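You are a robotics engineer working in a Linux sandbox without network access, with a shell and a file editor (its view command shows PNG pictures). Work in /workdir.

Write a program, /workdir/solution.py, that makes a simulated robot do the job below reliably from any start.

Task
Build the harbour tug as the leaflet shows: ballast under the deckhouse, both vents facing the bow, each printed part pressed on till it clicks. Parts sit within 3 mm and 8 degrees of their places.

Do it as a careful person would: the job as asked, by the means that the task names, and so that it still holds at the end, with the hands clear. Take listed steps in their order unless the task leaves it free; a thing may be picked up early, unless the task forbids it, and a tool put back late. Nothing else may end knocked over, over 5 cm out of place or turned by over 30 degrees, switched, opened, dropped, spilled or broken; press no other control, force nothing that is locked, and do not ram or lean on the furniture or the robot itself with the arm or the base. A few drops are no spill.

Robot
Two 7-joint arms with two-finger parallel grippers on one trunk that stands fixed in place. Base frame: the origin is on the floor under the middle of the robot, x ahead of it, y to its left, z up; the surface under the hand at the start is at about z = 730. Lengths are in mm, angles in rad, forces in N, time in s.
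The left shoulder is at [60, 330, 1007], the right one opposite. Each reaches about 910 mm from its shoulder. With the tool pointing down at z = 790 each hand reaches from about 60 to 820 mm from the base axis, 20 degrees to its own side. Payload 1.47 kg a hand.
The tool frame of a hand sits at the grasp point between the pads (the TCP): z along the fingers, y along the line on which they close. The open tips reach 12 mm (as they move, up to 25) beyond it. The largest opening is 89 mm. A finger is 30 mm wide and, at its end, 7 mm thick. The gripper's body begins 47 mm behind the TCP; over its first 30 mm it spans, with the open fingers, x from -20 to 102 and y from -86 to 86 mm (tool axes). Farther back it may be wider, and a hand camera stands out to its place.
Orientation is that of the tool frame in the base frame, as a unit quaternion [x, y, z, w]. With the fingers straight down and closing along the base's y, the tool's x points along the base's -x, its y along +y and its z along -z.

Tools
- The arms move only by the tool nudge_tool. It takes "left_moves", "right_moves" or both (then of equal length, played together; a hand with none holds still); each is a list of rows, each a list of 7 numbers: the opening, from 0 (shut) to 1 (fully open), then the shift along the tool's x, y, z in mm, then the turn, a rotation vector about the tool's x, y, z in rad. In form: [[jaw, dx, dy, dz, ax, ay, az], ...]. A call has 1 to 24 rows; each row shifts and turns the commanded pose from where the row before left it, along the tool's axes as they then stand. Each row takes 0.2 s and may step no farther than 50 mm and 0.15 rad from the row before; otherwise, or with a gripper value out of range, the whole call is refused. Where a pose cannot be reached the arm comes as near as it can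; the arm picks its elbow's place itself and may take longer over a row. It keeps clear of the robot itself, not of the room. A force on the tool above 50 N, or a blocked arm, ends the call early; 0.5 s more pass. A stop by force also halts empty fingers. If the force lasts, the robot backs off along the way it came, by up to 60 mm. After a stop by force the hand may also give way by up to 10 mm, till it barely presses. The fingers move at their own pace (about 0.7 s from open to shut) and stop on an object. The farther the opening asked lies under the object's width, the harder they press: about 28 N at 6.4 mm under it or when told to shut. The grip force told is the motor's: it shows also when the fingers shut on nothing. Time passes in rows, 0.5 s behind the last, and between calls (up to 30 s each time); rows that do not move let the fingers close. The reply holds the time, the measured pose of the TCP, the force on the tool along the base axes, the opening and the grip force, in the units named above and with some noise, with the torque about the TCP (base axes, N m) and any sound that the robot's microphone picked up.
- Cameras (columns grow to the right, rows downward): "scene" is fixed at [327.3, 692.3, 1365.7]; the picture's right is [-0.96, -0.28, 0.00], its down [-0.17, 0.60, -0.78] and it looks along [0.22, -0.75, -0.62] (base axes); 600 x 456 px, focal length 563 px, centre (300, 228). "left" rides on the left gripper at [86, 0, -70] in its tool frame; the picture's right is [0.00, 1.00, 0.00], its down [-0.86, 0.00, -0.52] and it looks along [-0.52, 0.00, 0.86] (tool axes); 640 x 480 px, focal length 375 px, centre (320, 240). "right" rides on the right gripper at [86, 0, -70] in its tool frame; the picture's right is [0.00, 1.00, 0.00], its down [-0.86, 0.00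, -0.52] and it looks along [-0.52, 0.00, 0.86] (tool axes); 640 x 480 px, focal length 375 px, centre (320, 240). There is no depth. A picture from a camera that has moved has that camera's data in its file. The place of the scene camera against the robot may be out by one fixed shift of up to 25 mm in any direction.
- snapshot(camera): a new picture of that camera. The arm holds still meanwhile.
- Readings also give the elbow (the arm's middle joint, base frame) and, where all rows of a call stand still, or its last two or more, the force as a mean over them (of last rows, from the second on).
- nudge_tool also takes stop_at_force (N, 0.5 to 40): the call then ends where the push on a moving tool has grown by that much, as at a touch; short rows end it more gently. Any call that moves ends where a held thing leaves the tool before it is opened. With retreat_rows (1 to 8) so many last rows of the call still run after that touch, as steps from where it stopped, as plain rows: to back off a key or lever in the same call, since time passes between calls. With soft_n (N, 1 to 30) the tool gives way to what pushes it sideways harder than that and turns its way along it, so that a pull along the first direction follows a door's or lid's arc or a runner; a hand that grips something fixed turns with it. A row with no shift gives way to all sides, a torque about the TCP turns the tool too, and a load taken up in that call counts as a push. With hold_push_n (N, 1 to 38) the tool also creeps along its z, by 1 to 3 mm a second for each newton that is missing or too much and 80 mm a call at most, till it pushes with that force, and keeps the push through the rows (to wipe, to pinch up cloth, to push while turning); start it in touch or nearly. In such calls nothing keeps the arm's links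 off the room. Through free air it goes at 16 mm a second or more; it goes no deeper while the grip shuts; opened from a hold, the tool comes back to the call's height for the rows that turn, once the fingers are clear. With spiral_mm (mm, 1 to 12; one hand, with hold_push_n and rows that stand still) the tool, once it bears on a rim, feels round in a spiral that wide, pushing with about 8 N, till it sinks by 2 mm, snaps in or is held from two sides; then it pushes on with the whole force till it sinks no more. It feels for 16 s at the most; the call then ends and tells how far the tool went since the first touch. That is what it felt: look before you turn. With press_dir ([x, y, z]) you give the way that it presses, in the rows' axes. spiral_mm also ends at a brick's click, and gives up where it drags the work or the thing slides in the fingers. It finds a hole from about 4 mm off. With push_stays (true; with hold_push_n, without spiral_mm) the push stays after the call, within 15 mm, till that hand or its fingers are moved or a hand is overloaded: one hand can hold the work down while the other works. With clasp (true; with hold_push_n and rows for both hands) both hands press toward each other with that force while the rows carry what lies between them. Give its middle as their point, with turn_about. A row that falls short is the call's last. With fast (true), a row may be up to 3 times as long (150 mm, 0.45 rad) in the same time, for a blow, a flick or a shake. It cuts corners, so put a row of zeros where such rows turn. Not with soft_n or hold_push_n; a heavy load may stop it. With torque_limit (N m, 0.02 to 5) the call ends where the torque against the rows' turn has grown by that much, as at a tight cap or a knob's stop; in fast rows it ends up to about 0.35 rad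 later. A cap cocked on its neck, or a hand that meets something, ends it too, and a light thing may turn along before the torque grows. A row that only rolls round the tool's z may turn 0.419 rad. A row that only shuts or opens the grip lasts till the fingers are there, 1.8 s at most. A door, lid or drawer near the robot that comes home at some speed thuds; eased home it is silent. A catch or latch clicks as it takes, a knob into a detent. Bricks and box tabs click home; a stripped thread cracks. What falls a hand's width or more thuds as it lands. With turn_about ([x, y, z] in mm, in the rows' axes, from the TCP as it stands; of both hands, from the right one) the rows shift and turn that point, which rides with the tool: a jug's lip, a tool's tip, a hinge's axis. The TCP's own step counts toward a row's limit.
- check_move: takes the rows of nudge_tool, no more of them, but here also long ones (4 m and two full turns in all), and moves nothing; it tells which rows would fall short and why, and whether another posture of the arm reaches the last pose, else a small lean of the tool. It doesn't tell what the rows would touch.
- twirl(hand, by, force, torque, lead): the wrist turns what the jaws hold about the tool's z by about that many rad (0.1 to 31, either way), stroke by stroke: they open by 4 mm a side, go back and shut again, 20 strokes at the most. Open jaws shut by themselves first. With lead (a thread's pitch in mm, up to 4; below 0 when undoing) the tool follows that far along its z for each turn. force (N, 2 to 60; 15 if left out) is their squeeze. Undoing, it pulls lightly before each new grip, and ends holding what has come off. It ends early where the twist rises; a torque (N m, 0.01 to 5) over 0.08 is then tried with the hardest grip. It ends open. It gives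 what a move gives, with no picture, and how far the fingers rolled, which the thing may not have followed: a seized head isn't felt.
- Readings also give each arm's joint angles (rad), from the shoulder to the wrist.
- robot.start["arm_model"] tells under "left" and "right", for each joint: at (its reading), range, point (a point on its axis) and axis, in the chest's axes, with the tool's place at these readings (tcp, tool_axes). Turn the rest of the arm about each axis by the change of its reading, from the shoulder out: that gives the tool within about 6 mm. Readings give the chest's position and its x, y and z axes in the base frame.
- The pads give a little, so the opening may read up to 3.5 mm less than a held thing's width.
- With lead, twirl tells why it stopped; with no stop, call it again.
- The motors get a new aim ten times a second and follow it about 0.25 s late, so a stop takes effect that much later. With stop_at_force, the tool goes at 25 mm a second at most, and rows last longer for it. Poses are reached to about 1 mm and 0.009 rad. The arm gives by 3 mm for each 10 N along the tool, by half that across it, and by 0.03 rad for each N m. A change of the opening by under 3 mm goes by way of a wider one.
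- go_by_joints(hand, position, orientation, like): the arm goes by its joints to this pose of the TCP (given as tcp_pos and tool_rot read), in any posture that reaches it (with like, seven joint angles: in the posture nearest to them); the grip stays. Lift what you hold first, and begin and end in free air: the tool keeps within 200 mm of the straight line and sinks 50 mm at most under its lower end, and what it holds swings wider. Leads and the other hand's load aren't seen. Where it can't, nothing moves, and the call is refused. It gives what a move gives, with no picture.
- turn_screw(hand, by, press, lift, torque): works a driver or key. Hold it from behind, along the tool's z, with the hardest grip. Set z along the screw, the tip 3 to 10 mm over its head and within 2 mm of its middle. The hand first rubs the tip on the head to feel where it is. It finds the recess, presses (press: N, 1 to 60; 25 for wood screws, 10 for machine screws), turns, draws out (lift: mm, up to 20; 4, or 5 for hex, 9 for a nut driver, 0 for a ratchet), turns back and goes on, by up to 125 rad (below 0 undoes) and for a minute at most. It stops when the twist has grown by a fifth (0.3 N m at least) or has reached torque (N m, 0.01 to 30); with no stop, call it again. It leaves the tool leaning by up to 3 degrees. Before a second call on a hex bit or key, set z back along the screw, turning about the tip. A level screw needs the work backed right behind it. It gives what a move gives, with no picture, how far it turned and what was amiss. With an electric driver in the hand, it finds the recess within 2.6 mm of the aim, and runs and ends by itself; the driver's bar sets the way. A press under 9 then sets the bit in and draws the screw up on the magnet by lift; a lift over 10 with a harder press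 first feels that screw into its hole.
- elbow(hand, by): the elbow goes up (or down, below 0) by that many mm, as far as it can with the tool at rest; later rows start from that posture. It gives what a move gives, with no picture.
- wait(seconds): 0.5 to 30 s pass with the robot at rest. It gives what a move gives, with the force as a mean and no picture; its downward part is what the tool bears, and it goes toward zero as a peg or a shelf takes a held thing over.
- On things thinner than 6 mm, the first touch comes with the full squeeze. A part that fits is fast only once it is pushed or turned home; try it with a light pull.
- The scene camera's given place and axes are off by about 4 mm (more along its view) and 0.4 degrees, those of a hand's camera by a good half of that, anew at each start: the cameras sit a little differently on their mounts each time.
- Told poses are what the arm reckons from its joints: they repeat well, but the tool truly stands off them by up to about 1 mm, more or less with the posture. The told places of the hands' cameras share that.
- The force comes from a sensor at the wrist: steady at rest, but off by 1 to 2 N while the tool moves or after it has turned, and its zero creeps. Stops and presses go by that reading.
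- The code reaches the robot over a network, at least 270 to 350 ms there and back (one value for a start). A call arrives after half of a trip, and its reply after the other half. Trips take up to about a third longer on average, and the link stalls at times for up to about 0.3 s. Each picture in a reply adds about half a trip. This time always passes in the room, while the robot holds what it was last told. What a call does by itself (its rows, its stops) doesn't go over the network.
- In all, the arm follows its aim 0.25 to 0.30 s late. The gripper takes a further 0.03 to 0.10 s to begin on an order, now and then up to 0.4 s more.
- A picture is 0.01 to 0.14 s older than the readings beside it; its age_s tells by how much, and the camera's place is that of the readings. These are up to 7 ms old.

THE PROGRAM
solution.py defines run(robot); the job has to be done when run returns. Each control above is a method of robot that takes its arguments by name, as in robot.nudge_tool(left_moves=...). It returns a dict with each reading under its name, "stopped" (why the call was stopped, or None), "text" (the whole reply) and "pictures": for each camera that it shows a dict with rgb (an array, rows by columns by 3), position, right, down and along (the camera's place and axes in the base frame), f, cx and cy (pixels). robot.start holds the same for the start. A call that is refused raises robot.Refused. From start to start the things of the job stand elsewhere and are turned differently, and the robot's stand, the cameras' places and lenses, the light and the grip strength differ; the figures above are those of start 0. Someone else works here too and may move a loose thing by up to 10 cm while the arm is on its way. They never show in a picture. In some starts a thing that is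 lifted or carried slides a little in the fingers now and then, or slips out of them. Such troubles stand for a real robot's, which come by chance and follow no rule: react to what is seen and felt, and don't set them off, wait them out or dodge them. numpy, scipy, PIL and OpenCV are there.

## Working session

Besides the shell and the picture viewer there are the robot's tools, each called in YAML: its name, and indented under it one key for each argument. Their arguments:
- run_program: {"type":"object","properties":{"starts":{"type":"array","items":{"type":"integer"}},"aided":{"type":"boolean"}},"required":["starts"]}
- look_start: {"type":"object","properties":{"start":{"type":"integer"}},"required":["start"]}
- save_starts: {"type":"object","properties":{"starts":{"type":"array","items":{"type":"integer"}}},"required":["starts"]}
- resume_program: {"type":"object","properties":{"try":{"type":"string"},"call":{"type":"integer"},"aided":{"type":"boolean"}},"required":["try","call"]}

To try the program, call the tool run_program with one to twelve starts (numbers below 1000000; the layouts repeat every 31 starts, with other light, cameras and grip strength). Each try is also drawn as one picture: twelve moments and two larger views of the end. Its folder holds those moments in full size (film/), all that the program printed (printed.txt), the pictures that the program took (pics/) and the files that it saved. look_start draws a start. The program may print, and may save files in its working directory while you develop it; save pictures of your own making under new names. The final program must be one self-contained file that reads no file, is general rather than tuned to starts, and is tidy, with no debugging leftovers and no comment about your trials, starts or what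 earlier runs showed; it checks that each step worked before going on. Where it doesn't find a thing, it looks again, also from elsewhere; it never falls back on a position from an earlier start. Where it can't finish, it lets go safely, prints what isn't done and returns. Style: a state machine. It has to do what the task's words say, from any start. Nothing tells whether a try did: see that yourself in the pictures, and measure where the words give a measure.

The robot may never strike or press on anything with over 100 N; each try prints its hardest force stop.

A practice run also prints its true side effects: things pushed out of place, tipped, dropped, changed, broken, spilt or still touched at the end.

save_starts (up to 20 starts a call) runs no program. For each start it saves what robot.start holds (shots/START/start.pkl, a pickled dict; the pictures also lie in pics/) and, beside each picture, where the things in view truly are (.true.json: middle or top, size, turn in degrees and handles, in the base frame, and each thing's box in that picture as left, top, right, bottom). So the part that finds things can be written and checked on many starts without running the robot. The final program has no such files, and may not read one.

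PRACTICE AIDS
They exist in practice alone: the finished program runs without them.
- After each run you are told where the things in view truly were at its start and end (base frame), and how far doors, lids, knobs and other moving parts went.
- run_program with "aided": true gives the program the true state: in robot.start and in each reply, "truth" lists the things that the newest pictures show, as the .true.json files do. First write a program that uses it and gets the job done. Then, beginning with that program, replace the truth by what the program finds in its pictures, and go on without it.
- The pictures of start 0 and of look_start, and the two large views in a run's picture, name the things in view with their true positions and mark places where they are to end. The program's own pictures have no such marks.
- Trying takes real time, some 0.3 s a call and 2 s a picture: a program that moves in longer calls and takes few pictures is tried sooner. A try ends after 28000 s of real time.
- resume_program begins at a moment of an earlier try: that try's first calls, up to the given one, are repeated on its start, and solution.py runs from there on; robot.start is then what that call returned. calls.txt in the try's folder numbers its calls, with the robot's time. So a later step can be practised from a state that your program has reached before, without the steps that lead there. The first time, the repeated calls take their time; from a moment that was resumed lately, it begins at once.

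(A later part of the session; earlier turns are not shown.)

```bash
cd /workdir; cat src/c_edges.py src/d_fit.py
```

```text
# ----------------------------------------------------------------------------
# Pictures, and fitting a shape's outline to the edges in them
# ----------------------------------------------------------------------------

PAINT_RGB = np.array(list(PAINTS.values()))
PAINT_LIGHT = PAINT_RGB.mean(1)
PAINT_TINT = PAINT_RGB - PAINT_LIGHT[:, None]


def likeness(colours, paint):
    """How much the colours look like the paint (an index, or one for each), from 0 to 1."""
    light = colours.mean(-1) + 0.01
    tint = (colours - light[..., None] + 0.01) / light[..., None]
    wanted = (PAINT_TINT / PAINT_LIGHT[:, None]).astype(np.float32)[paint]
    strength = np.linalg.norm(wanted, axis=-1) + 1e-6
    share = np.clip(np.sum(tint * wanted, -1) / strength ** 2, 0.7, 1.15)
    miss = np.linalg.norm(tint - share[..., None] * wanted, axis=-1) / (0.03 + 0.13 * strength + 0.006 / light)
    return np.exp(-0.5 * miss ** 2 - 0.5 * (np.log(light / PAINT_LIGHT[paint]) / 0.8) ** 4)


def colour_cast(images):
    """The camera's tint, taken from the near-grey pixels that fill most of its pictures."""
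    pixels = np.vstack([rgb[2::4, 2::4].reshape(-1, 3) for rgb in images]).astype(float)
    light = pixels.mean(1)
    usable = (light > 60) & (pixels.max(1) < 245)
    tints = pixels[usable] / light[usable, None]
    cast = np.ones(3)
    for width in (0.25, 0.12, 0.06, 0.04):
        cast = np.median(tints[np.linalg.norm(tints - cast, axis=1) < width], axis=0)
    return cast


class Picture:
    """A white-balanced picture with its camera's pose (x right, y down, z along the view)."""

    def __init__(self, shot, side, cast, mount_error=np.eye(4)):
        axes = np.array([shot["right"], shot["down"], shot["along"]], float).T
        told = pose(shot["position"], Rotation.from_matrix(axes).as_matrix())
        self.side, self.camera, self.tool = side, told @ mount_error, told @ inverse(CAMERA_MOUNT)
        self.focal = shot["f"]
        self.centre = np.array([shot["cx"], shot["cy"]]) - 0.5
        image = shot["rgb"].astype(np.float32) / np.float32(cast)
        self.image = cv2.GaussianBlur(image / np.percentile(image.mean(2), 90), (0, 0), 0.6).astype(np.float32)
        self.hand = []          # the (shape, pose) of the fingers

    @property
    def eye(self):
        return self.camera[:3, 3]

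    def project(self, points):
        local = (points - self.eye) @ self.camera[:3, :3]
        return self.centre + self.focal * local[..., :2] / np.maximum(local[..., 2:], 1.0)

    def rays(self, pixels):
        flat = (pixels - self.centre) / self.focal
        return unit(np.concatenate([flat, np.ones_like(flat[..., :1])], -1)) @ self.camera[:3, :3].T

    def inside(self, pixels, margin=2):
        size = np.array(self.image.shape[1::-1])
        return np.all((pixels > margin) & (pixels < size - 1 - margin), axis=-1)

    def sample(self, pixels):
        return cv2.remap(self.image, pixels.astype(np.float32), None, cv2.INTER_LINEAR,
                         borderMode=cv2.BORDER_REPLICATE)

    def cast(self, things, pixels):
        """Range, paint and index of the (shape, pose) that each pixel should show."""
        rays = self.rays(pixels)
        reach = np.full(len(rays), np.inf)
        paint, owner = np.full(len(rays), -1), np.full(len(rays), -1)
        for index, (shape, T) in enumerate(things):
            its_reach, its_paint = shape.cast(apply(inverse(T), self.eye), rays @ T[:3, :3])
            nearer = its_reach < reach
            reach[nearer], paint[nearer], owner[nearer] = its_reach[nearer], its_paint[nearer], index
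        return reach, paint, owner


class Trace:
    """Visible points on a shape's outline in one picture, with the contrast expected at each."""

    def __init__(self, picture, shape, T, others=()):
        self.picture = picture
        eye = apply(inverse(T), picture.eye)
        self.scale = np.linalg.norm(eye - shape.middle) / picture.focal
        edges, along = shape.outline(eye, max(3 * self.scale, shape.radius / 60))
        start, end = shape.corners[edges[:, 0]], shape.corners[edges[:, 1]]
        points, tangents = start + (end - start) * along[:, None], unit(end - start)
        pixels, across = self.locate(apply(T, points), tangents @ T[:3, :3].T)
        keep = picture.inside(pixels, 4)
        things = [(shape, T), *others]
        far = np.linalg.norm(points - eye, axis=1)
        keep[keep] = picture.cast(things, pixels[keep])[0] > far[keep] - 0.3
        pixels, across, far = pixels[keep], across[keep], far[keep]
        sides = [picture.cast(things, pixels + side * across)[1] for side in (-0.9, 0.9)]
        clear = np.ones(len(far), bool)
        for side in (-3, 3):
            clear &= picture.cast(others, pixels + side * across)[0] > far - 1.5
        keep[keep] = clear
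        self.edges, self.along = edges[keep], along[keep]
        self.points, self.tangents, self.across = points[keep], tangents[keep], across[clear]
        self.expect(sides[0][clear], sides[1][clear])

    def expect(self, before, after):
        """Look for a change of tint where there is one, since shadows have none; else of lightness."""
        tint = PAINT_TINT[after] - PAINT_TINT[before]
        ratio = np.log(PAINT_LIGHT[after] / PAINT_LIGHT[before])
        tinted = np.linalg.norm(tint, axis=1) > 0.11
        stark = np.abs(ratio) > 0.45
        grey = np.where(ratio < 0, -0.3, 0.3) * (stark | ~tinted)
        self.contrast = unit(tint) * tinted[:, None] + grey[:, None]
        self.signed = tinted | stark
        self.trust = np.where(self.signed, 1.0, np.where(before == after, 0.15, 0.4))

    def locate(self, points, tangents):
        pixels = self.picture.project(points)
        along = unit(self.picture.project(points + 0.1 * tangents) - pixels)
        return pixels, along[:, ::-1] * (1, -1)

    def support(self, poses, slack):
        """For many nearby poses, the summed evidence for the outline within slack mm (trust.sum() at best)."""
        if not len(self.points):
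            return np.zeros(len(poses))
        stride = 1 + len(self.points) // 150
        points, across, contrast, signed, trust = (
            a[::stride] for a in (self.points, self.across, self.contrast, self.signed, self.trust))
        pixels = self.picture.project(points @ poses[:, :3, :3].transpose(0, 2, 1) + poses[:, None, :3, 3])
        aside = across * max(1.3, slack / self.scale)
        step = self.picture.sample(pixels + aside) - self.picture.sample(pixels - aside)
        slope = np.einsum("knc,nc->kn", step, contrast)
        slope = np.where(signed, slope, np.abs(slope))
        return (slope / (np.abs(slope) + 0.04)) @ trust * stride

    def measure(self, T, search):
        """Per point: its place, pixels per mm of its motion, its miss in pixels, and a weight."""
        picture = self.picture
        points = apply(T, self.points)
        if not len(points):
            return points, points, np.zeros(0), np.zeros(0)
        pixels, across = self.locate(points, self.tangents @ T[:3, :3].T)
        steps = np.arange(-search - 1.5, search + 1.6, 0.5)
        strips = pixels[:, None] + steps[None, :, None] * across[:, None]
        beside = across[:, None, ::-1] * (1, -1)
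        colours = sum(picture.sample(strips + k * beside) for k in (-1, 0, 1)) / 3
        profile = np.einsum("nsc,nc->ns", colours, self.contrast)
        slope = profile[:, 2:] - profile[:, :-2]
        slope = np.where(self.signed[:, None], slope, np.abs(slope))
        left, mid, right, steps = slope[:, :-2], slope[:, 1:-1], slope[:, 2:], steps[2:-2]
        peaks = np.where((mid >= left) & (mid > right) & (mid > 0), mid, 0)
        best = np.argmax(np.sqrt(peaks) * np.exp(-(steps / search) ** 2), axis=1)
        left, mid, right, strength = (a[np.arange(len(best)), best] for a in (left, mid, right, peaks))
        miss = steps[best] + 0.25 * (left - right) / np.minimum(left - 2 * mid + right, -1e-6) * (strength > 0)
        weight = self.trust * strength ** 2 / (strength ** 2 + 0.015 ** 2)
        local = (points - picture.eye) @ picture.camera[:3, :3]
        gain = np.c_[across, -np.sum(across * local[:, :2], 1) / local[:, 2]] * picture.focal / local[:, 2:]
        return points, gain @ picture.camera[:3, :3].T, miss, weight


@dataclass
class Fit:
    pose: np.ndarray
    score: float        # the share of the visible outline that lies on edges
    seen: float         # how much outline there was to go by

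    def __gt__(self, other):
        return self.score > other.score


def fit(shape, T, pictures, spread, axes=np.eye(3), others=(), expected=None, searches=(4, 3, 2, 1.5, 1.5)):
    """Move the shape from T till its outline lies on the pictures' edges.

    spread tells how far it may shift and turn (about its middle) from the expected pose, along the given axes."""
    expected = T if expected is None else expected
    both = np.kron(np.eye(2), axes)
    stiffness = both @ np.diag(1 / np.square(spread)) @ both.T
    for count, search in enumerate(searches):
        if count % 2 == 0:
            traces = [Trace(p, shape, T, [*p.hand, *others]) for p in pictures]
        middle = apply(T, shape.middle)
        H = stiffness.copy()
        b = -stiffness @ np.r_[middle - apply(expected, shape.middle), turn_of(T[:3, :3] @ expected[:3, :3].T)]
        found = 0.0
        for trace in traces:
            points, gain, miss, weight = trace.measure(T, search)
            found += np.sum(weight / (1 + (miss / 0.8) ** 4))
            weight = weight / (1 + (miss / (0.3 * search)) ** 2) ** 2 / 0.7 ** 2
            J = np.c_[gain, np.cross(points - middle, gain)]
            H += J.T @ (J * weight[:, None])
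            b += J.T @ (weight * miss)
        step = np.linalg.solve(H, b)
        T = shifted(spun(T, middle, step[3:]), step[:3])
    seen = sum(trace.trust.sum() for trace in traces)
    return Fit(T, found / max(seen, 1.0), seen)


SCATTER = np.vstack([np.zeros(6), np.random.default_rng(0).triangular(-1, 0, 1, (1200, 6))])   # for too big a grid


def search(shape, guesses, pictures, reach, step, axes=np.eye(3), others=()):
    """Try each guess on a grid of shifts and turns as far as reach. Gives each one's best pose, the best first."""
    counts = np.round(np.divide(reach, np.repeat([step, step / shape.radius], 3))).astype(int)
    if np.prod(2 * counts + 1) > 4000:
        grid = SCATTER * reach
    else:
        grid = np.array(list(itertools.product(*[
            np.arange(-count, count + 1) * far / max(count, 1) for far, count in zip(reach, counts)])))
    turns = Rotation.from_rotvec(grid[:, 3:] @ axes.T).as_matrix()
    results = []
    for T in guesses:
        middle = apply(T, shape.middle)
        poses = np.tile(T, (len(grid), 1, 1))
        poses[:, :3, :3] = turns @ T[:3, :3]
        poses[:, :3, 3] = middle + grid[:, :3] @ axes.T + turns @ (T[:3, 3] - middle)
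        traces = [Trace(p, shape, T, [*p.hand, *others]) for p in pictures]
        evidence = sum(t.support(poses, 0.6 * step) for t in traces) / (10 + sum(t.trust.sum() for t in traces))
        results.append((evidence.max(), poses[evidence.argmax()]))
    return [T for _, T in sorted(results, key=lambda result: -result[0])]


def colour_match(shape, T, picture, others):
    """How well the picture shows the shape's paints where they should be."""
    corners = picture.project(apply(T, shape.corners)).clip(0, picture.image.shape[1::-1])
    pixels = np.stack(np.meshgrid(*np.linspace(corners.min(0), corners.max(0), 30).T), -1).reshape(-1, 2)
    _, paint, owner = picture.cast([(shape, T), *picture.hand, *others], pixels)
    own = (owner == 0) & picture.inside(pixels)
    if not own.any():
        return 0.0
    match = likeness(picture.sample(pixels[None, own])[0], paint[own])
    return float(np.average(match, weights=np.bincount(paint[own])[paint[own]] ** -0.5))


def judge(shape, T, pictures, others):
    """A pose's score by edges and colours, with some slack for each picture's own errors."""
    score = seen = 0.0
    for picture in pictures:
        slack = distance(picture.camera, T) / 100
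        near = search(shape, [T], [picture], (slack, slack, 0, 0, 0, 0), slack / 3, others=others)[0]
        own = fit(shape, near, [picture], (slack, slack, slack, 0.005, 0.005, 0.01), others=others, searches=(3, 1.5))
        score += own.seen * own.score * colour_match(shape, own.pose, picture, others)
        seen += own.seen
    return Fit(T, score / (seen + 10), seen)


def settle(shape, guesses, pictures, reach, spread, axes=np.eye(3), others=(), keep=3):
    """The best pose near any of the guesses: searched coarsely, searched finely, fitted and judged."""
    coarse, fine = max(shape.radius / 12, 1.5), max(shape.radius / 50, 0.8)
    within = np.minimum(reach, np.repeat([coarse, coarse / shape.radius], 3))
    poses = search(shape, guesses, pictures, reach, coarse, axes, others)[:2 * keep]
    poses = search(shape, poses, pictures, np.minimum(reach, 3 * within), coarse, axes, others)
    poses = search(shape, poses, pictures, within, fine, axes, others)[:keep]
    poses = [fit(shape, T, pictures, spread, axes, others).pose for T in poses]
    return max(judge(shape, T, pictures, others) for T in poses)


def mount_error(pictures, gap):
    """How the hand camera truly sits, against its told place, from the outline of the fingers."""
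    fingers = Shape(finger_solids(gap))
    for picture in pictures:
        picture.camera, picture.hand = np.eye(4), []
    told = inverse(CAMERA_MOUNT)
    T = search(fingers, [told], pictures, (4.5, 4.5, 8, 0, 0, 0), 0.7)[0]
    T = fit(fingers, T, pictures, (2, 2, 4, 0.004, 0.004, 0.004), expected=told).pose
    return told @ inverse(T)


# ----------------------------------------------------------------------------
# Finding things on the bench
# ----------------------------------------------------------------------------

CORNER, CELL = np.array([100.0, -750.0]), 2
CELLS = CORNER + CELL * np.indices((500, 750)).transpose(1, 2, 0)       # the bench in plan
STANDING = (3, 3, 0.7, 0.003, 0.003, 0.15)      # spreads of a fit
RESTING = (3, 3, 0.7, 0.05, 0.05, 0.15)
LYING = (3, 3, 3, 0.15, 0.15, 0.15)
CERTAIN, SURE, FAIR, LIKELY, FAINT = 0.62, 0.45, 0.3, 0.22, 0.12        # scores of a fit
UPRIGHT = UP[None]                              # the directions in a part's frame that may point up
ASKEW = unit(np.array([v for v in itertools.product((-1.0, 0, 1), repeat=3) if any(v)]))


def plan_view(picture, values, heights):
    """A map over the picture, laid onto the cells at those heights; and where the picture covers them."""
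    pixels = picture.project(np.dstack([CELLS, np.broadcast_to(heights, CELLS.shape[:2])])).astype(np.float32)
    covered = picture.inside(pixels)
    return cv2.remap(values.astype(np.float32), pixels, None, cv2.INTER_LINEAR) * covered, covered


def foreign_ground(pictures):
    """The cells that are not of our bench: beyond its edges, on a neighbour's mat, or never seen."""
    plain = np.zeros(CELLS.shape[:2], bool)
    for picture in pictures:
        grey = likeness(cv2.GaussianBlur(picture.image, (0, 0), 1.5), PAINT_NAMES.index("ground"))
        plain |= plan_view(picture, grey * (picture.image.mean(2) > 0.35), TABLE)[0] > 0.5
    regions = cv2.connectedComponents(cv2.erode(plain.astype(np.uint8), np.ones((3, 3))))[1]
    bench = regions == 1 + np.bincount(regions.ravel())[1:].argmax()
    return cv2.morphologyEx((~bench).astype(np.uint8), cv2.MORPH_OPEN, np.ones((75, 75))) > 0


def tell_tale(kind, picture, others, plain):
    """How much each pixel looks like the kind's marks or, for a plain thing, shows any detail; but for known things."""
    def marked(colours):
        return np.max([likeness(colours, PAINT_NAMES.index(mark)) for mark in kind.marks], axis=0)

    def unless(paints, values):
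        lit = 3 * np.argwhere(values[::3, ::3] > 0.1)
        paint = picture.cast([*picture.hand, *others], lit[:, ::-1])[1]
        explained = np.zeros(values.shape, np.uint8)
        explained[tuple(lit[paints[paint] & (paint >= 0)].T)] = 1
        return values * (cv2.dilate(explained, np.ones((11, 11))) == 0)

    image = cv2.GaussianBlur(picture.image, (0, 0), 0.8)
    marks = np.maximum(marked(image) - likeness(image, PAINT_NAMES.index("ground")), 0)
    marks = unless((marked(PAINT_RGB) > 0.15) | np.isin(PAINT_NAMES, ("hand", "print")), marks)
    if plain:
        slope = np.hypot(*np.gradient(np.log(cv2.GaussianBlur(image.mean(2), (0, 0), 1.2) + 0.05)))
        marks = marks + unless(np.ones(len(PAINTS), bool), np.clip(slope / 0.03 - 0.6, 0, 1))
    return marks


def sightings(kind, pictures, others, layers, odds, plain):
    """Places where signs of the kind gather, the likeliest first; layers gives heights to try for each cell."""
    signs, glows = [tell_tale(kind, picture, others, plain) for picture in pictures], []
    for rank, heights in enumerate(layers):
        views = [plan_view(picture, sign, heights) for picture, sign in zip(pictures, signs)]
        glow = sum(view for view, _ in views) / np.maximum(sum(covered for _, covered in views), 1)
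        glows.append(cv2.GaussianBlur(glow * (odds > 0), (0, 0), 0.35 * kind.marked.radius / CELL) * 0.96 ** rank)
    glow, heights = np.max(glows, 0), np.choose(np.argmax(glows, 0), layers)
    peaks = (glow == cv2.dilate(glow, np.ones((9, 9)))) & (glow > 0.01)
    return np.c_[CELLS[peaks], heights[peaks]][np.argsort(-(glow * odds)[peaks])]


def best_views(at, radius, pictures, others):
    """Up to three pictures that show most of the room round a place; by one camera, as they share its errors."""
    points = at + 0.7 * radius * np.array([(x, y, 0) for x in (-1, 0, 1) for y in (-1, 0, 1)])

    def share(picture):
        pixels = picture.project(points)
        hidden = picture.cast([*picture.hand, *others], pixels)[0] < np.linalg.norm(points - picture.eye, axis=1) - 20
        return np.mean(picture.inside(pixels) & ~hidden)

    shares = {p: share(p) for p in pictures}
    views = sorted((p for p in pictures if shares[p] > 0.3), key=shares.get, reverse=True)
    side = max(("left", "right"), key=lambda side: sum(shares[p] ** 2 for p in views if p.side == side))
    return [p for p in views if p.side == side][:3]


def attitudes(kind, ups):
    """Distinct poses on the table at the origin, each with one of the part's directions ups pointing up."""
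    poses = []
    for up, yaw in itertools.product(ups, np.arange(12) * np.pi / 6):
        T = pose(turn=UP * yaw) @ pose(turn=Rotation.align_vectors([UP], [up])[0].as_matrix())
        if all(angle(T @ S, other) > 0.3 for other in poses for S in kind.turns):
            poses.append(shifted(T, UP * (TABLE - apply(T, kind.shape.corners)[:, 2].min())))
    return poses


def detect(kind, pictures, others, ground, odds, ups, tries):
    """The best fit for the kind where signs of it are seen; ground and odds give each cell's height and weight."""
    poses = [T for T in attitudes(kind, ups) if kind is not LEAFLET or T[0, 0] > 0.8]     # it faces the robot
    middles = [apply(T, kind.marked.middle) for T in poses]
    height, far, shape = np.mean(middles, 0)[2], 0.3 * kind.marked.radius + 6, kind.shape
    toppled, coarse = len(ups) > 1, max(shape.radius / 12, 1.5)
    best = Fit(None, 0.0, 0.0)
    layers = [ground + height - TABLE + over for over in (0, 9, 18, -9)[:4 if toppled and len(pictures) > 1 else 1]]
    for at in sightings(kind, pictures, others, layers, odds, toppled and kind.white)[:tries]:
        views = best_views(at, kind.marked.radius, pictures, others)
        if views and best.score < SURE:
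            guesses = [shifted(T, at - (*middle[:2], height)) for T, middle in zip(poses, middles)]
            reach, spread = (far, far, 0, 0, 0, 0.26), STANDING
            if toppled:
                guesses = search(shape, guesses, views[:1], reach, 1.3 * coarse, others=others)[:24]
                guesses = search(shape, guesses, views, (9, 9, 9, 0.45, 0.45, 0.3), coarse, others=others)[:10]
                reach, spread = (5, 5, 5, 0.25, 0.25, 0.2), LYING
            found = settle(shape, guesses, views, reach, spread, others=others)
            whole = sum(Trace(view, shape, found.pose).trust.sum() for view in views)
            found.score *= min(1.0, found.seen / (0.5 * whole + 1))       # what is mostly hidden proves little
            best = max(best, found)
    return best
```

```bash
cd /workdir; cat src/e_kinematics.py src/f_arm.py src/h_bench.py
```

```text
# ----------------------------------------------------------------------------
# Arm kinematics
# ----------------------------------------------------------------------------

class Kinematics:
    """Forward and inverse kinematics of one arm, for many poses at once."""

    EASE = np.array([1.0, 1.0, 0.1, 1.0, 0.7, 1.0, 1.0])     # keeps the elbow up
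    LIMITS = np.array([(-2.6, 2.6), (-1.0, 1.8), (-1.5, 1.5), (0.6, 2.85), (-2.2, 2.2), (-1.3, 2.6), (-2.85, 2.85)])
    COMFORT = np.array([(-2.0, 2.0), (-0.3, 1.4), (-0.6, 0.6), (1.05, 2.5), (-1.6, 1.6), (-0.7, 2.1), (-2.3, 2.3)])

    def __init__(self, start, side):
        model = start["arm_model"][side]
        chest = pose(start["chest position"], np.array(start["chest axes"]).T)
        self.rest = np.array(model["at"])
        self.points = apply(chest, model["point"])
        self.axes = unit(np.array(model["axis"]) @ chest[:3, :3].T)
        self.tool = chest @ pose(model["tcp"], np.array(model["tool_axes"]).T)
        self.shoulder = self.points[0]

    def forward(self, joints):
        """Tool poses, and the joints' points and axes."""
        count = len(joints)
        R, t = np.tile(np.eye(3), (count, 1, 1)), np.zeros((count, 3))
        points, axes = [], []
        for point, axis, turn in zip(self.points, self.axes, (joints - self.rest).T):
            points.append(R @ point + t)
            axes.append(R @ axis)
            R = R @ Rotation.from_rotvec(turn[:, None] * axis).as_matrix()
            t = points[-1] - R @ point
        T = np.tile(np.eye(4), (count, 1, 1))
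        T[:, :3, :3], T[:, :3, 3] = R, t
        return T @ self.tool, np.stack(points, 1), np.stack(axes, 1)

    def solve(self, goals, guess=None):
        """Joint angles for the tool poses, and whether each is reached well inside the limits."""
        goals = np.asarray(goals)
        if guess is None:
            joints = np.tile([0.0, 0.4, 0.0, 1.7, 0.0, 1.1, 0.0], (len(goals), 1))
            away = goals[:, :3, 3] - self.shoulder
            joints[:, 0] = np.arctan2(away[:, 1], away[:, 0]) * self.axes[0, 2]
            T, _, axes = self.forward(joints)
            have, want = T[:, :3, 1], goals[:, :3, 1]
            joints[:, 6] = np.arctan2(np.sum(np.cross(have, want) * axes[:, 6], 1), np.sum(have * want, 1))
        else:
            joints = np.array(np.broadcast_to(guess, (len(goals), 7)))
        for _ in range(25):
            T, points, axes = self.forward(joints)
            turn = Rotation.from_matrix(goals[:, :3, :3] @ T[:, :3, :3].transpose(0, 2, 1)).as_rotvec()
            miss = np.c_[(goals[:, :3, 3] - T[:, :3, 3]) / 300, turn]
            if np.abs(miss).max() < 1e-3:
                break
            J = np.concatenate([np.cross(axes, T[:, None, :3, 3] - points) / 300, axes], 2)
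            eased = J * self.EASE[:, None]
            step = (eased @ np.linalg.solve(J.transpose(0, 2, 1) @ eased + 3e-4 * np.eye(6), miss[..., None]))[..., 0]
            joints += step * np.minimum(1, 0.4 / (np.abs(step).max(1, keepdims=True) + 1e-9))
            joints[:, :6] = np.clip(joints[:, :6], *self.LIMITS[:6].T)
        if guess is None:
            joints[:, 6] = (joints[:, 6] + np.pi) % (2 * np.pi) - np.pi
        return joints, (np.abs(miss).max(1) < 3e-3) & (np.abs(joints[:, 6]) < self.LIMITS[6, 1])

    def strain(self, goals):
        """How hard each tool pose is on the arm; infinite where it is out of reach."""
        strains = np.full(len(goals), np.inf)
        near = np.linalg.norm(goals[:, :3, 3] - 200 * goals[:, :3, 2] - self.shoulder, axis=1) < 760
        if near.any():
            joints, reached = self.solve(goals[near])
            beyond = (joints[..., None] - self.COMFORT) / (self.LIMITS - self.COMFORT)
            strains[near] = np.where(reached, 3.5 * np.sum(np.maximum(beyond, 0) ** 2, (1, 2)), np.inf)
        return strains


# ----------------------------------------------------------------------------
# One arm with its gripper and camera
# ----------------------------------------------------------------------------

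def down(yaw, at, pitch=0.0):
    """A tool pose with the fingers down; at yaw 0 the camera is on the robot's side."""
    return pose(at, (0, 0, yaw)) @ np.diag([-1.0, 1, -1, 1]) @ pose(turn=(0, pitch, 0))


def between(A, B, share):
    turn = pose(turn=share * turn_of(A[:3, :3].T @ B[:3, :3]))
    return shifted(A @ turn, share * (B[:3, 3] - A[:3, 3]))


class Arm:
    def __init__(self, robot, side, sounds):
        self.robot, self.side, self.sounds = robot, side, sounds
        self.kinematics = Kinematics(robot.start, side)
        outward = 1 if side == "left" else -1
        self.parking = down(np.pi + outward, (230, 600 * outward, 1020))
        self.home = down(np.pi, (500, 330 * outward, 1000))
        self.opening = FULL_GAP
        self.lead = np.zeros(3)         # how far a press has left the arm's aim beyond the tool
        self.cast, self.mount_error = np.ones(3), np.eye(4)
        self.read(robot.start)

    def read(self, reply):
        def own(name):
            return np.array(reply[f"{self.side}_{name}"], float)
        self.tool = pose(own("tcp_pos"), Rotation.from_quat(own("tool_rot")).as_matrix())
        self.joints, self.force, self.gap = own("joint angles"), own("wrist_force"), float(own("finger_gap"))
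        return self.listen(reply)

    def listen(self, reply):
        """Count the snaps of joints that close and the pops of joints that let go."""
        for line in re.findall(r"^heard:.*", reply["text"], re.MULTILINE):
            self.sounds.update(re.findall(r"snap|pop", line))
        return reply

    def nudge(self, rows, **options):
        """Play the rows; False if they were stopped."""
        for first in range(0, len(rows), 24):
            moves = [[self.opening / FULL_GAP, *map(float, row)] for row in rows[first:first + 24]]
            if self.read(self.robot.nudge_tool(**{f"{self.side}_moves": moves}, **options))["stopped"]:
                return False
        return True

    def follow(self, *path, step=45.0, **options):
        """Go in straight lines through the poses; False if stopped, or left short of the last."""
        rows, here = [], shifted(self.tool, self.lead)
        self.lead = np.zeros(3)
        for goal in path:
            count = max(1, int(np.ceil(max(distance(here, goal) / step, angle(here, goal) / 0.14))))
            stops = [between(here, goal, k / count) for k in range(count + 1)]
            moves = [inverse(A) @ B for A, B in zip(stops, stops[1:])]
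            rows += [np.r_[M[:3, 3], turn_of(M)] for M in moves]
            here = goal
        return self.nudge(rows, **options) and distance(self.tool, here) < 5 and angle(self.tool, here) < 0.06

    def cruise(self, path):
        """Follow a long path through free air, piece by piece; False if stopped, or left short."""
        for first in range(0, len(path), 6):
            if not self.follow(*path[first:first + 6]):
                return False
            if abs(self.joints[2]) > 0.4:       # rows let the elbow stray, till the shoulder runs into its stop
                self.swing(self.tool)
        return True

    def swing(self, goal):
        """Go by the joints to the posture with the elbow up; in small steps if the tool is to stay."""
        posture = self.kinematics.solve([goal])[0][0]
        count = 1
        if distance(goal, self.tool) < 1:
            posture[6] += 2 * np.pi * np.round((self.joints[6] - posture[6]) / (2 * np.pi))
            count += int(np.abs(posture - self.joints).max() / 0.4)
        where = dict(position=goal[:3, 3].tolist(), orientation=Rotation.from_matrix(goal[:3, :3]).as_quat().tolist())
        with contextlib.suppress(self.robot.Refused):
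            for like in np.linspace(self.joints, posture, count + 1)[1:]:
                self.read(self.robot.go_by_joints(hand=self.side, like=like.tolist(), **where))

    def escape(self):
        """From a posture in which it is stuck: up and toward home, then there by the joints."""
        inward = unit((self.home - self.tool)[:3, 3] * (1, 1, 0))
        self.follow(shifted(self.tool, 30 * inward + 60 * UP), step=20)
        self.swing(self.home)

    def press(self, floor, force, stride):
        """Feel down in small steps, giving way sideways, till a click, that force or that height."""
        rest, clicks, push = self.force, self.sounds["snap"], np.zeros(3)
        for _ in range(30):
            to_go = self.tool[2, 3] - floor
            if self.sounds["snap"] > clicks or push[2] > force or to_go < 0.4:
                break
            shift = np.r_[0.1 * push[:2] * (np.abs(push[:2]) > 0.8), -min(stride, to_go)]
            aim = self.tool[:3, 3] + self.lead + shift
            if not self.nudge([np.r_[shift @ self.tool[:3, :3], 0, 0, 0]]):
                self.lead = np.zeros(3)
                break
            push, self.lead = self.force - rest, aim - self.tool[:3, 3]

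    def set_gap(self, gap):
        self.opening = float(np.clip(gap, 0, FULL_GAP))
        self.nudge([np.zeros(6)] * 2)

    def shoot(self):
        return self.listen(self.robot.snapshot(camera=self.side))["pictures"][self.side]

    def calibrate(self, shots):
        """Learn the camera's tint and seat from pictures taken with the fingers as they stand."""
        self.cast = colour_cast([shot["rgb"] for shot in shots])
        self.mount_error = mount_error([Picture(shot, self.side, self.cast) for shot in shots[:3]], self.gap)

    def develop(self, shot):
        picture = Picture(shot, self.side, self.cast, self.mount_error)
        picture.hand = [(Shape(finger_solids(self.gap)), picture.tool)]
        return picture


# ----------------------------------------------------------------------------
# What is known of the bench
# ----------------------------------------------------------------------------

def levelled(T):
    return pose((*T[:2, 3], TABLE), UP * np.arctan2(T[1, 0], T[0, 0]))


@dataclass(eq=False)
class Part:
    kind: Kind
    pose: np.ndarray = None     # where it was last known to be
    lost: bool = True
    missed_at: np.ndarray = None    # where it first went missing since it was last in the hand

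    @property
    def middle(self):
        return apply(self.pose, self.kind.marked.middle)

    @property
    def standing(self):
        return self.pose[2, 2] > 0.99 and abs(self.pose[2, 3] - TABLE) < 5

    def put(self, T, fall=3):
        """Note where it is; what is nearly on the table rests on it."""
        if self.kind is BALLAST and T[2, 2] < -0.5:     # the block is the same either way up
            T = spun(T, apply(T, BALLAST.shape.middle), np.pi * T[:3, 0])
        over = apply(T, self.kind.shape.corners)[:, 2].min() - TABLE
        self.pose, self.lost = shifted(T, -UP * over * (over < fall)), False
        if self.standing:
            self.pose = levelled(T)


class Bench:
    """The hull, the steps mounted on it, and the loose things round it."""

    BOLDEST_FIRST = (LEAFLET, DECKHOUSE, BALLAST, ROOF, RAFT, WHEELHOUSE, WINCH, WINDLASS, BOLLARD, FUNNEL, VENT, MAST)

    def __init__(self, shoulders):
        self.hull = Part(HULL)
        kinds = sorted([LEAFLET, *[step.kind for step in STEPS]], key=self.BOLDEST_FIRST.index)
        self.parts = [self.hull, *map(Part, kinds)]
        self.mounted = []
        self.foreign = np.zeros(CELLS.shape[:2], bool)
        self.beyond_reach = np.all([np.linalg.norm(CELLS - at[:2], axis=2) > 900 for at in shoulders], axis=0)

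    def seat(self, step):
        return self.hull.pose @ step.place

    def things(self, *without):
        """The (shape, pose) of all that is known, but for those parts and steps."""
        things = [(part.kind.shape, part.pose) for part in self.parts if part.pose is not None and part not in without]
        if self.hull not in without:
            things += [(step.kind.shape, self.seat(step)) for step in self.mounted if step not in without]
        return things

    def terrain(self, *without):
        return Terrain(self.things(*without), self.foreign)

    def tug(self, outlined):
        solids = hull_solids(outlined) + [solid for step in self.mounted for solid in step.solids]
        return Kind("tug", solids, HULL.marks, 1)

    def review(self, picture, round_part, within):
        """Refit the things near a part, and note those that are not where they were."""
        for part in self.parts:
            if part is round_part or part.lost or not picture.inside(picture.project(part.middle), 40):
                continue
            if part is self.hull:
                found = judge(self.tug(True).shape, part.pose, [picture], self.things(part))
                part.lost = found.score < FAIR and found.seen > 200
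            elif part.kind.grips and distance(part.pose, round_part.pose) < within:
                found = self.refit(part, [picture])
                part.lost = found.score < FAINT and found.seen > 20

    def find(self, part, pictures, tries, near=None, lying=False, askew=False):
        """The best fit for a part in the pictures, first near a place: upright on the table, or else lying or askew."""
        kind = self.tug(True) if part is self.hull else part.kind
        others = self.things(part, *[other for other in self.parts if other.lost])
        ground = cv2.morphologyEx(Terrain(others, self.foreign).heights, cv2.MORPH_OPEN, np.ones((17, 17)))
        ground = np.minimum(ground[::CELL, ::CELL], TABLE + 100)
        odds = 1.0 * ~(self.foreign | (CELLS[..., 0] < 650 if kind is LEAFLET else self.beyond_reach))
        if near is not None:
            odds /= 1 + np.sum((CELLS - near[:2]) ** 2, 2) / 100 ** 2
        best = detect(kind, pictures, others, np.full_like(ground, TABLE), odds, UPRIGHT, tries)
        for wanted, ups, enough in ((lying, kind.stances, CERTAIN), (askew, ASKEW, SURE)):
            if wanted and kind.grips and best.score < enough:
                found = detect(kind, pictures, others, ground, odds, ups, tries)
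                best = found if found.score > best.score + 0.03 else best
        return best

    def refit(self, part, pictures, any_turn=False):
        """Fit a part anew near where it should be, and note the pose if it is a likely one."""
        kind, others = part.kind, self.things(part)
        reach, spread = ((8, 8, 0, 0, 0, 0.26), STANDING) if part.standing else ((6, 6, 0, 0, 0, 0.26), RESTING)
        found = max(settle(kind.shape, [part.pose], pictures, share * np.array(reach), spread, others=others)
                    for share in (0.2, 1))
        turns = [part.pose @ pose(turn=UP * k * np.pi / 6) for k in range(1, 12 // kind.folds)]
        if any_turn and turns:
            turned_round = settle(kind.shape, turns, pictures, reach, spread, others=others)
            found = turned_round if turned_round.score > found.score + 0.03 else found
        if found.score > LIKELY:
            part.put(kind.nearest(found.pose, part.pose))
        return found

    def refit_hull(self, picture, reach):
        """Fit the hull anew by its pegs and what is mounted on it; False if it is not within reach."""
        shape, others = self.tug(False).shape, self.things(self.hull)
        T = self.hull.pose
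        if reach:
            T = search(shape, [T], [picture], (reach, reach, 0, 0, 0, 0.03), 1.2, others=others)[0]
        found = fit(shape, T, [picture], (3, 3, 1.5, 0.006, 0.006, 0.03), others=others, expected=levelled(T),
                    searches=(6, 5, 4, 3, 2, 1.5, 1.5))
        if found.score > SURE:
            self.hull.pose = found.pose
        return found.score > SURE

    def offset(self, part, step):
        """How far a part is from a step's place: aside, in height and in angle."""
        seat = self.seat(step)
        T = part.kind.nearest(part.pose, seat)
        return np.linalg.norm((T - seat)[:2, 3]), (T - seat)[2, 3], angle(T, seat)
```

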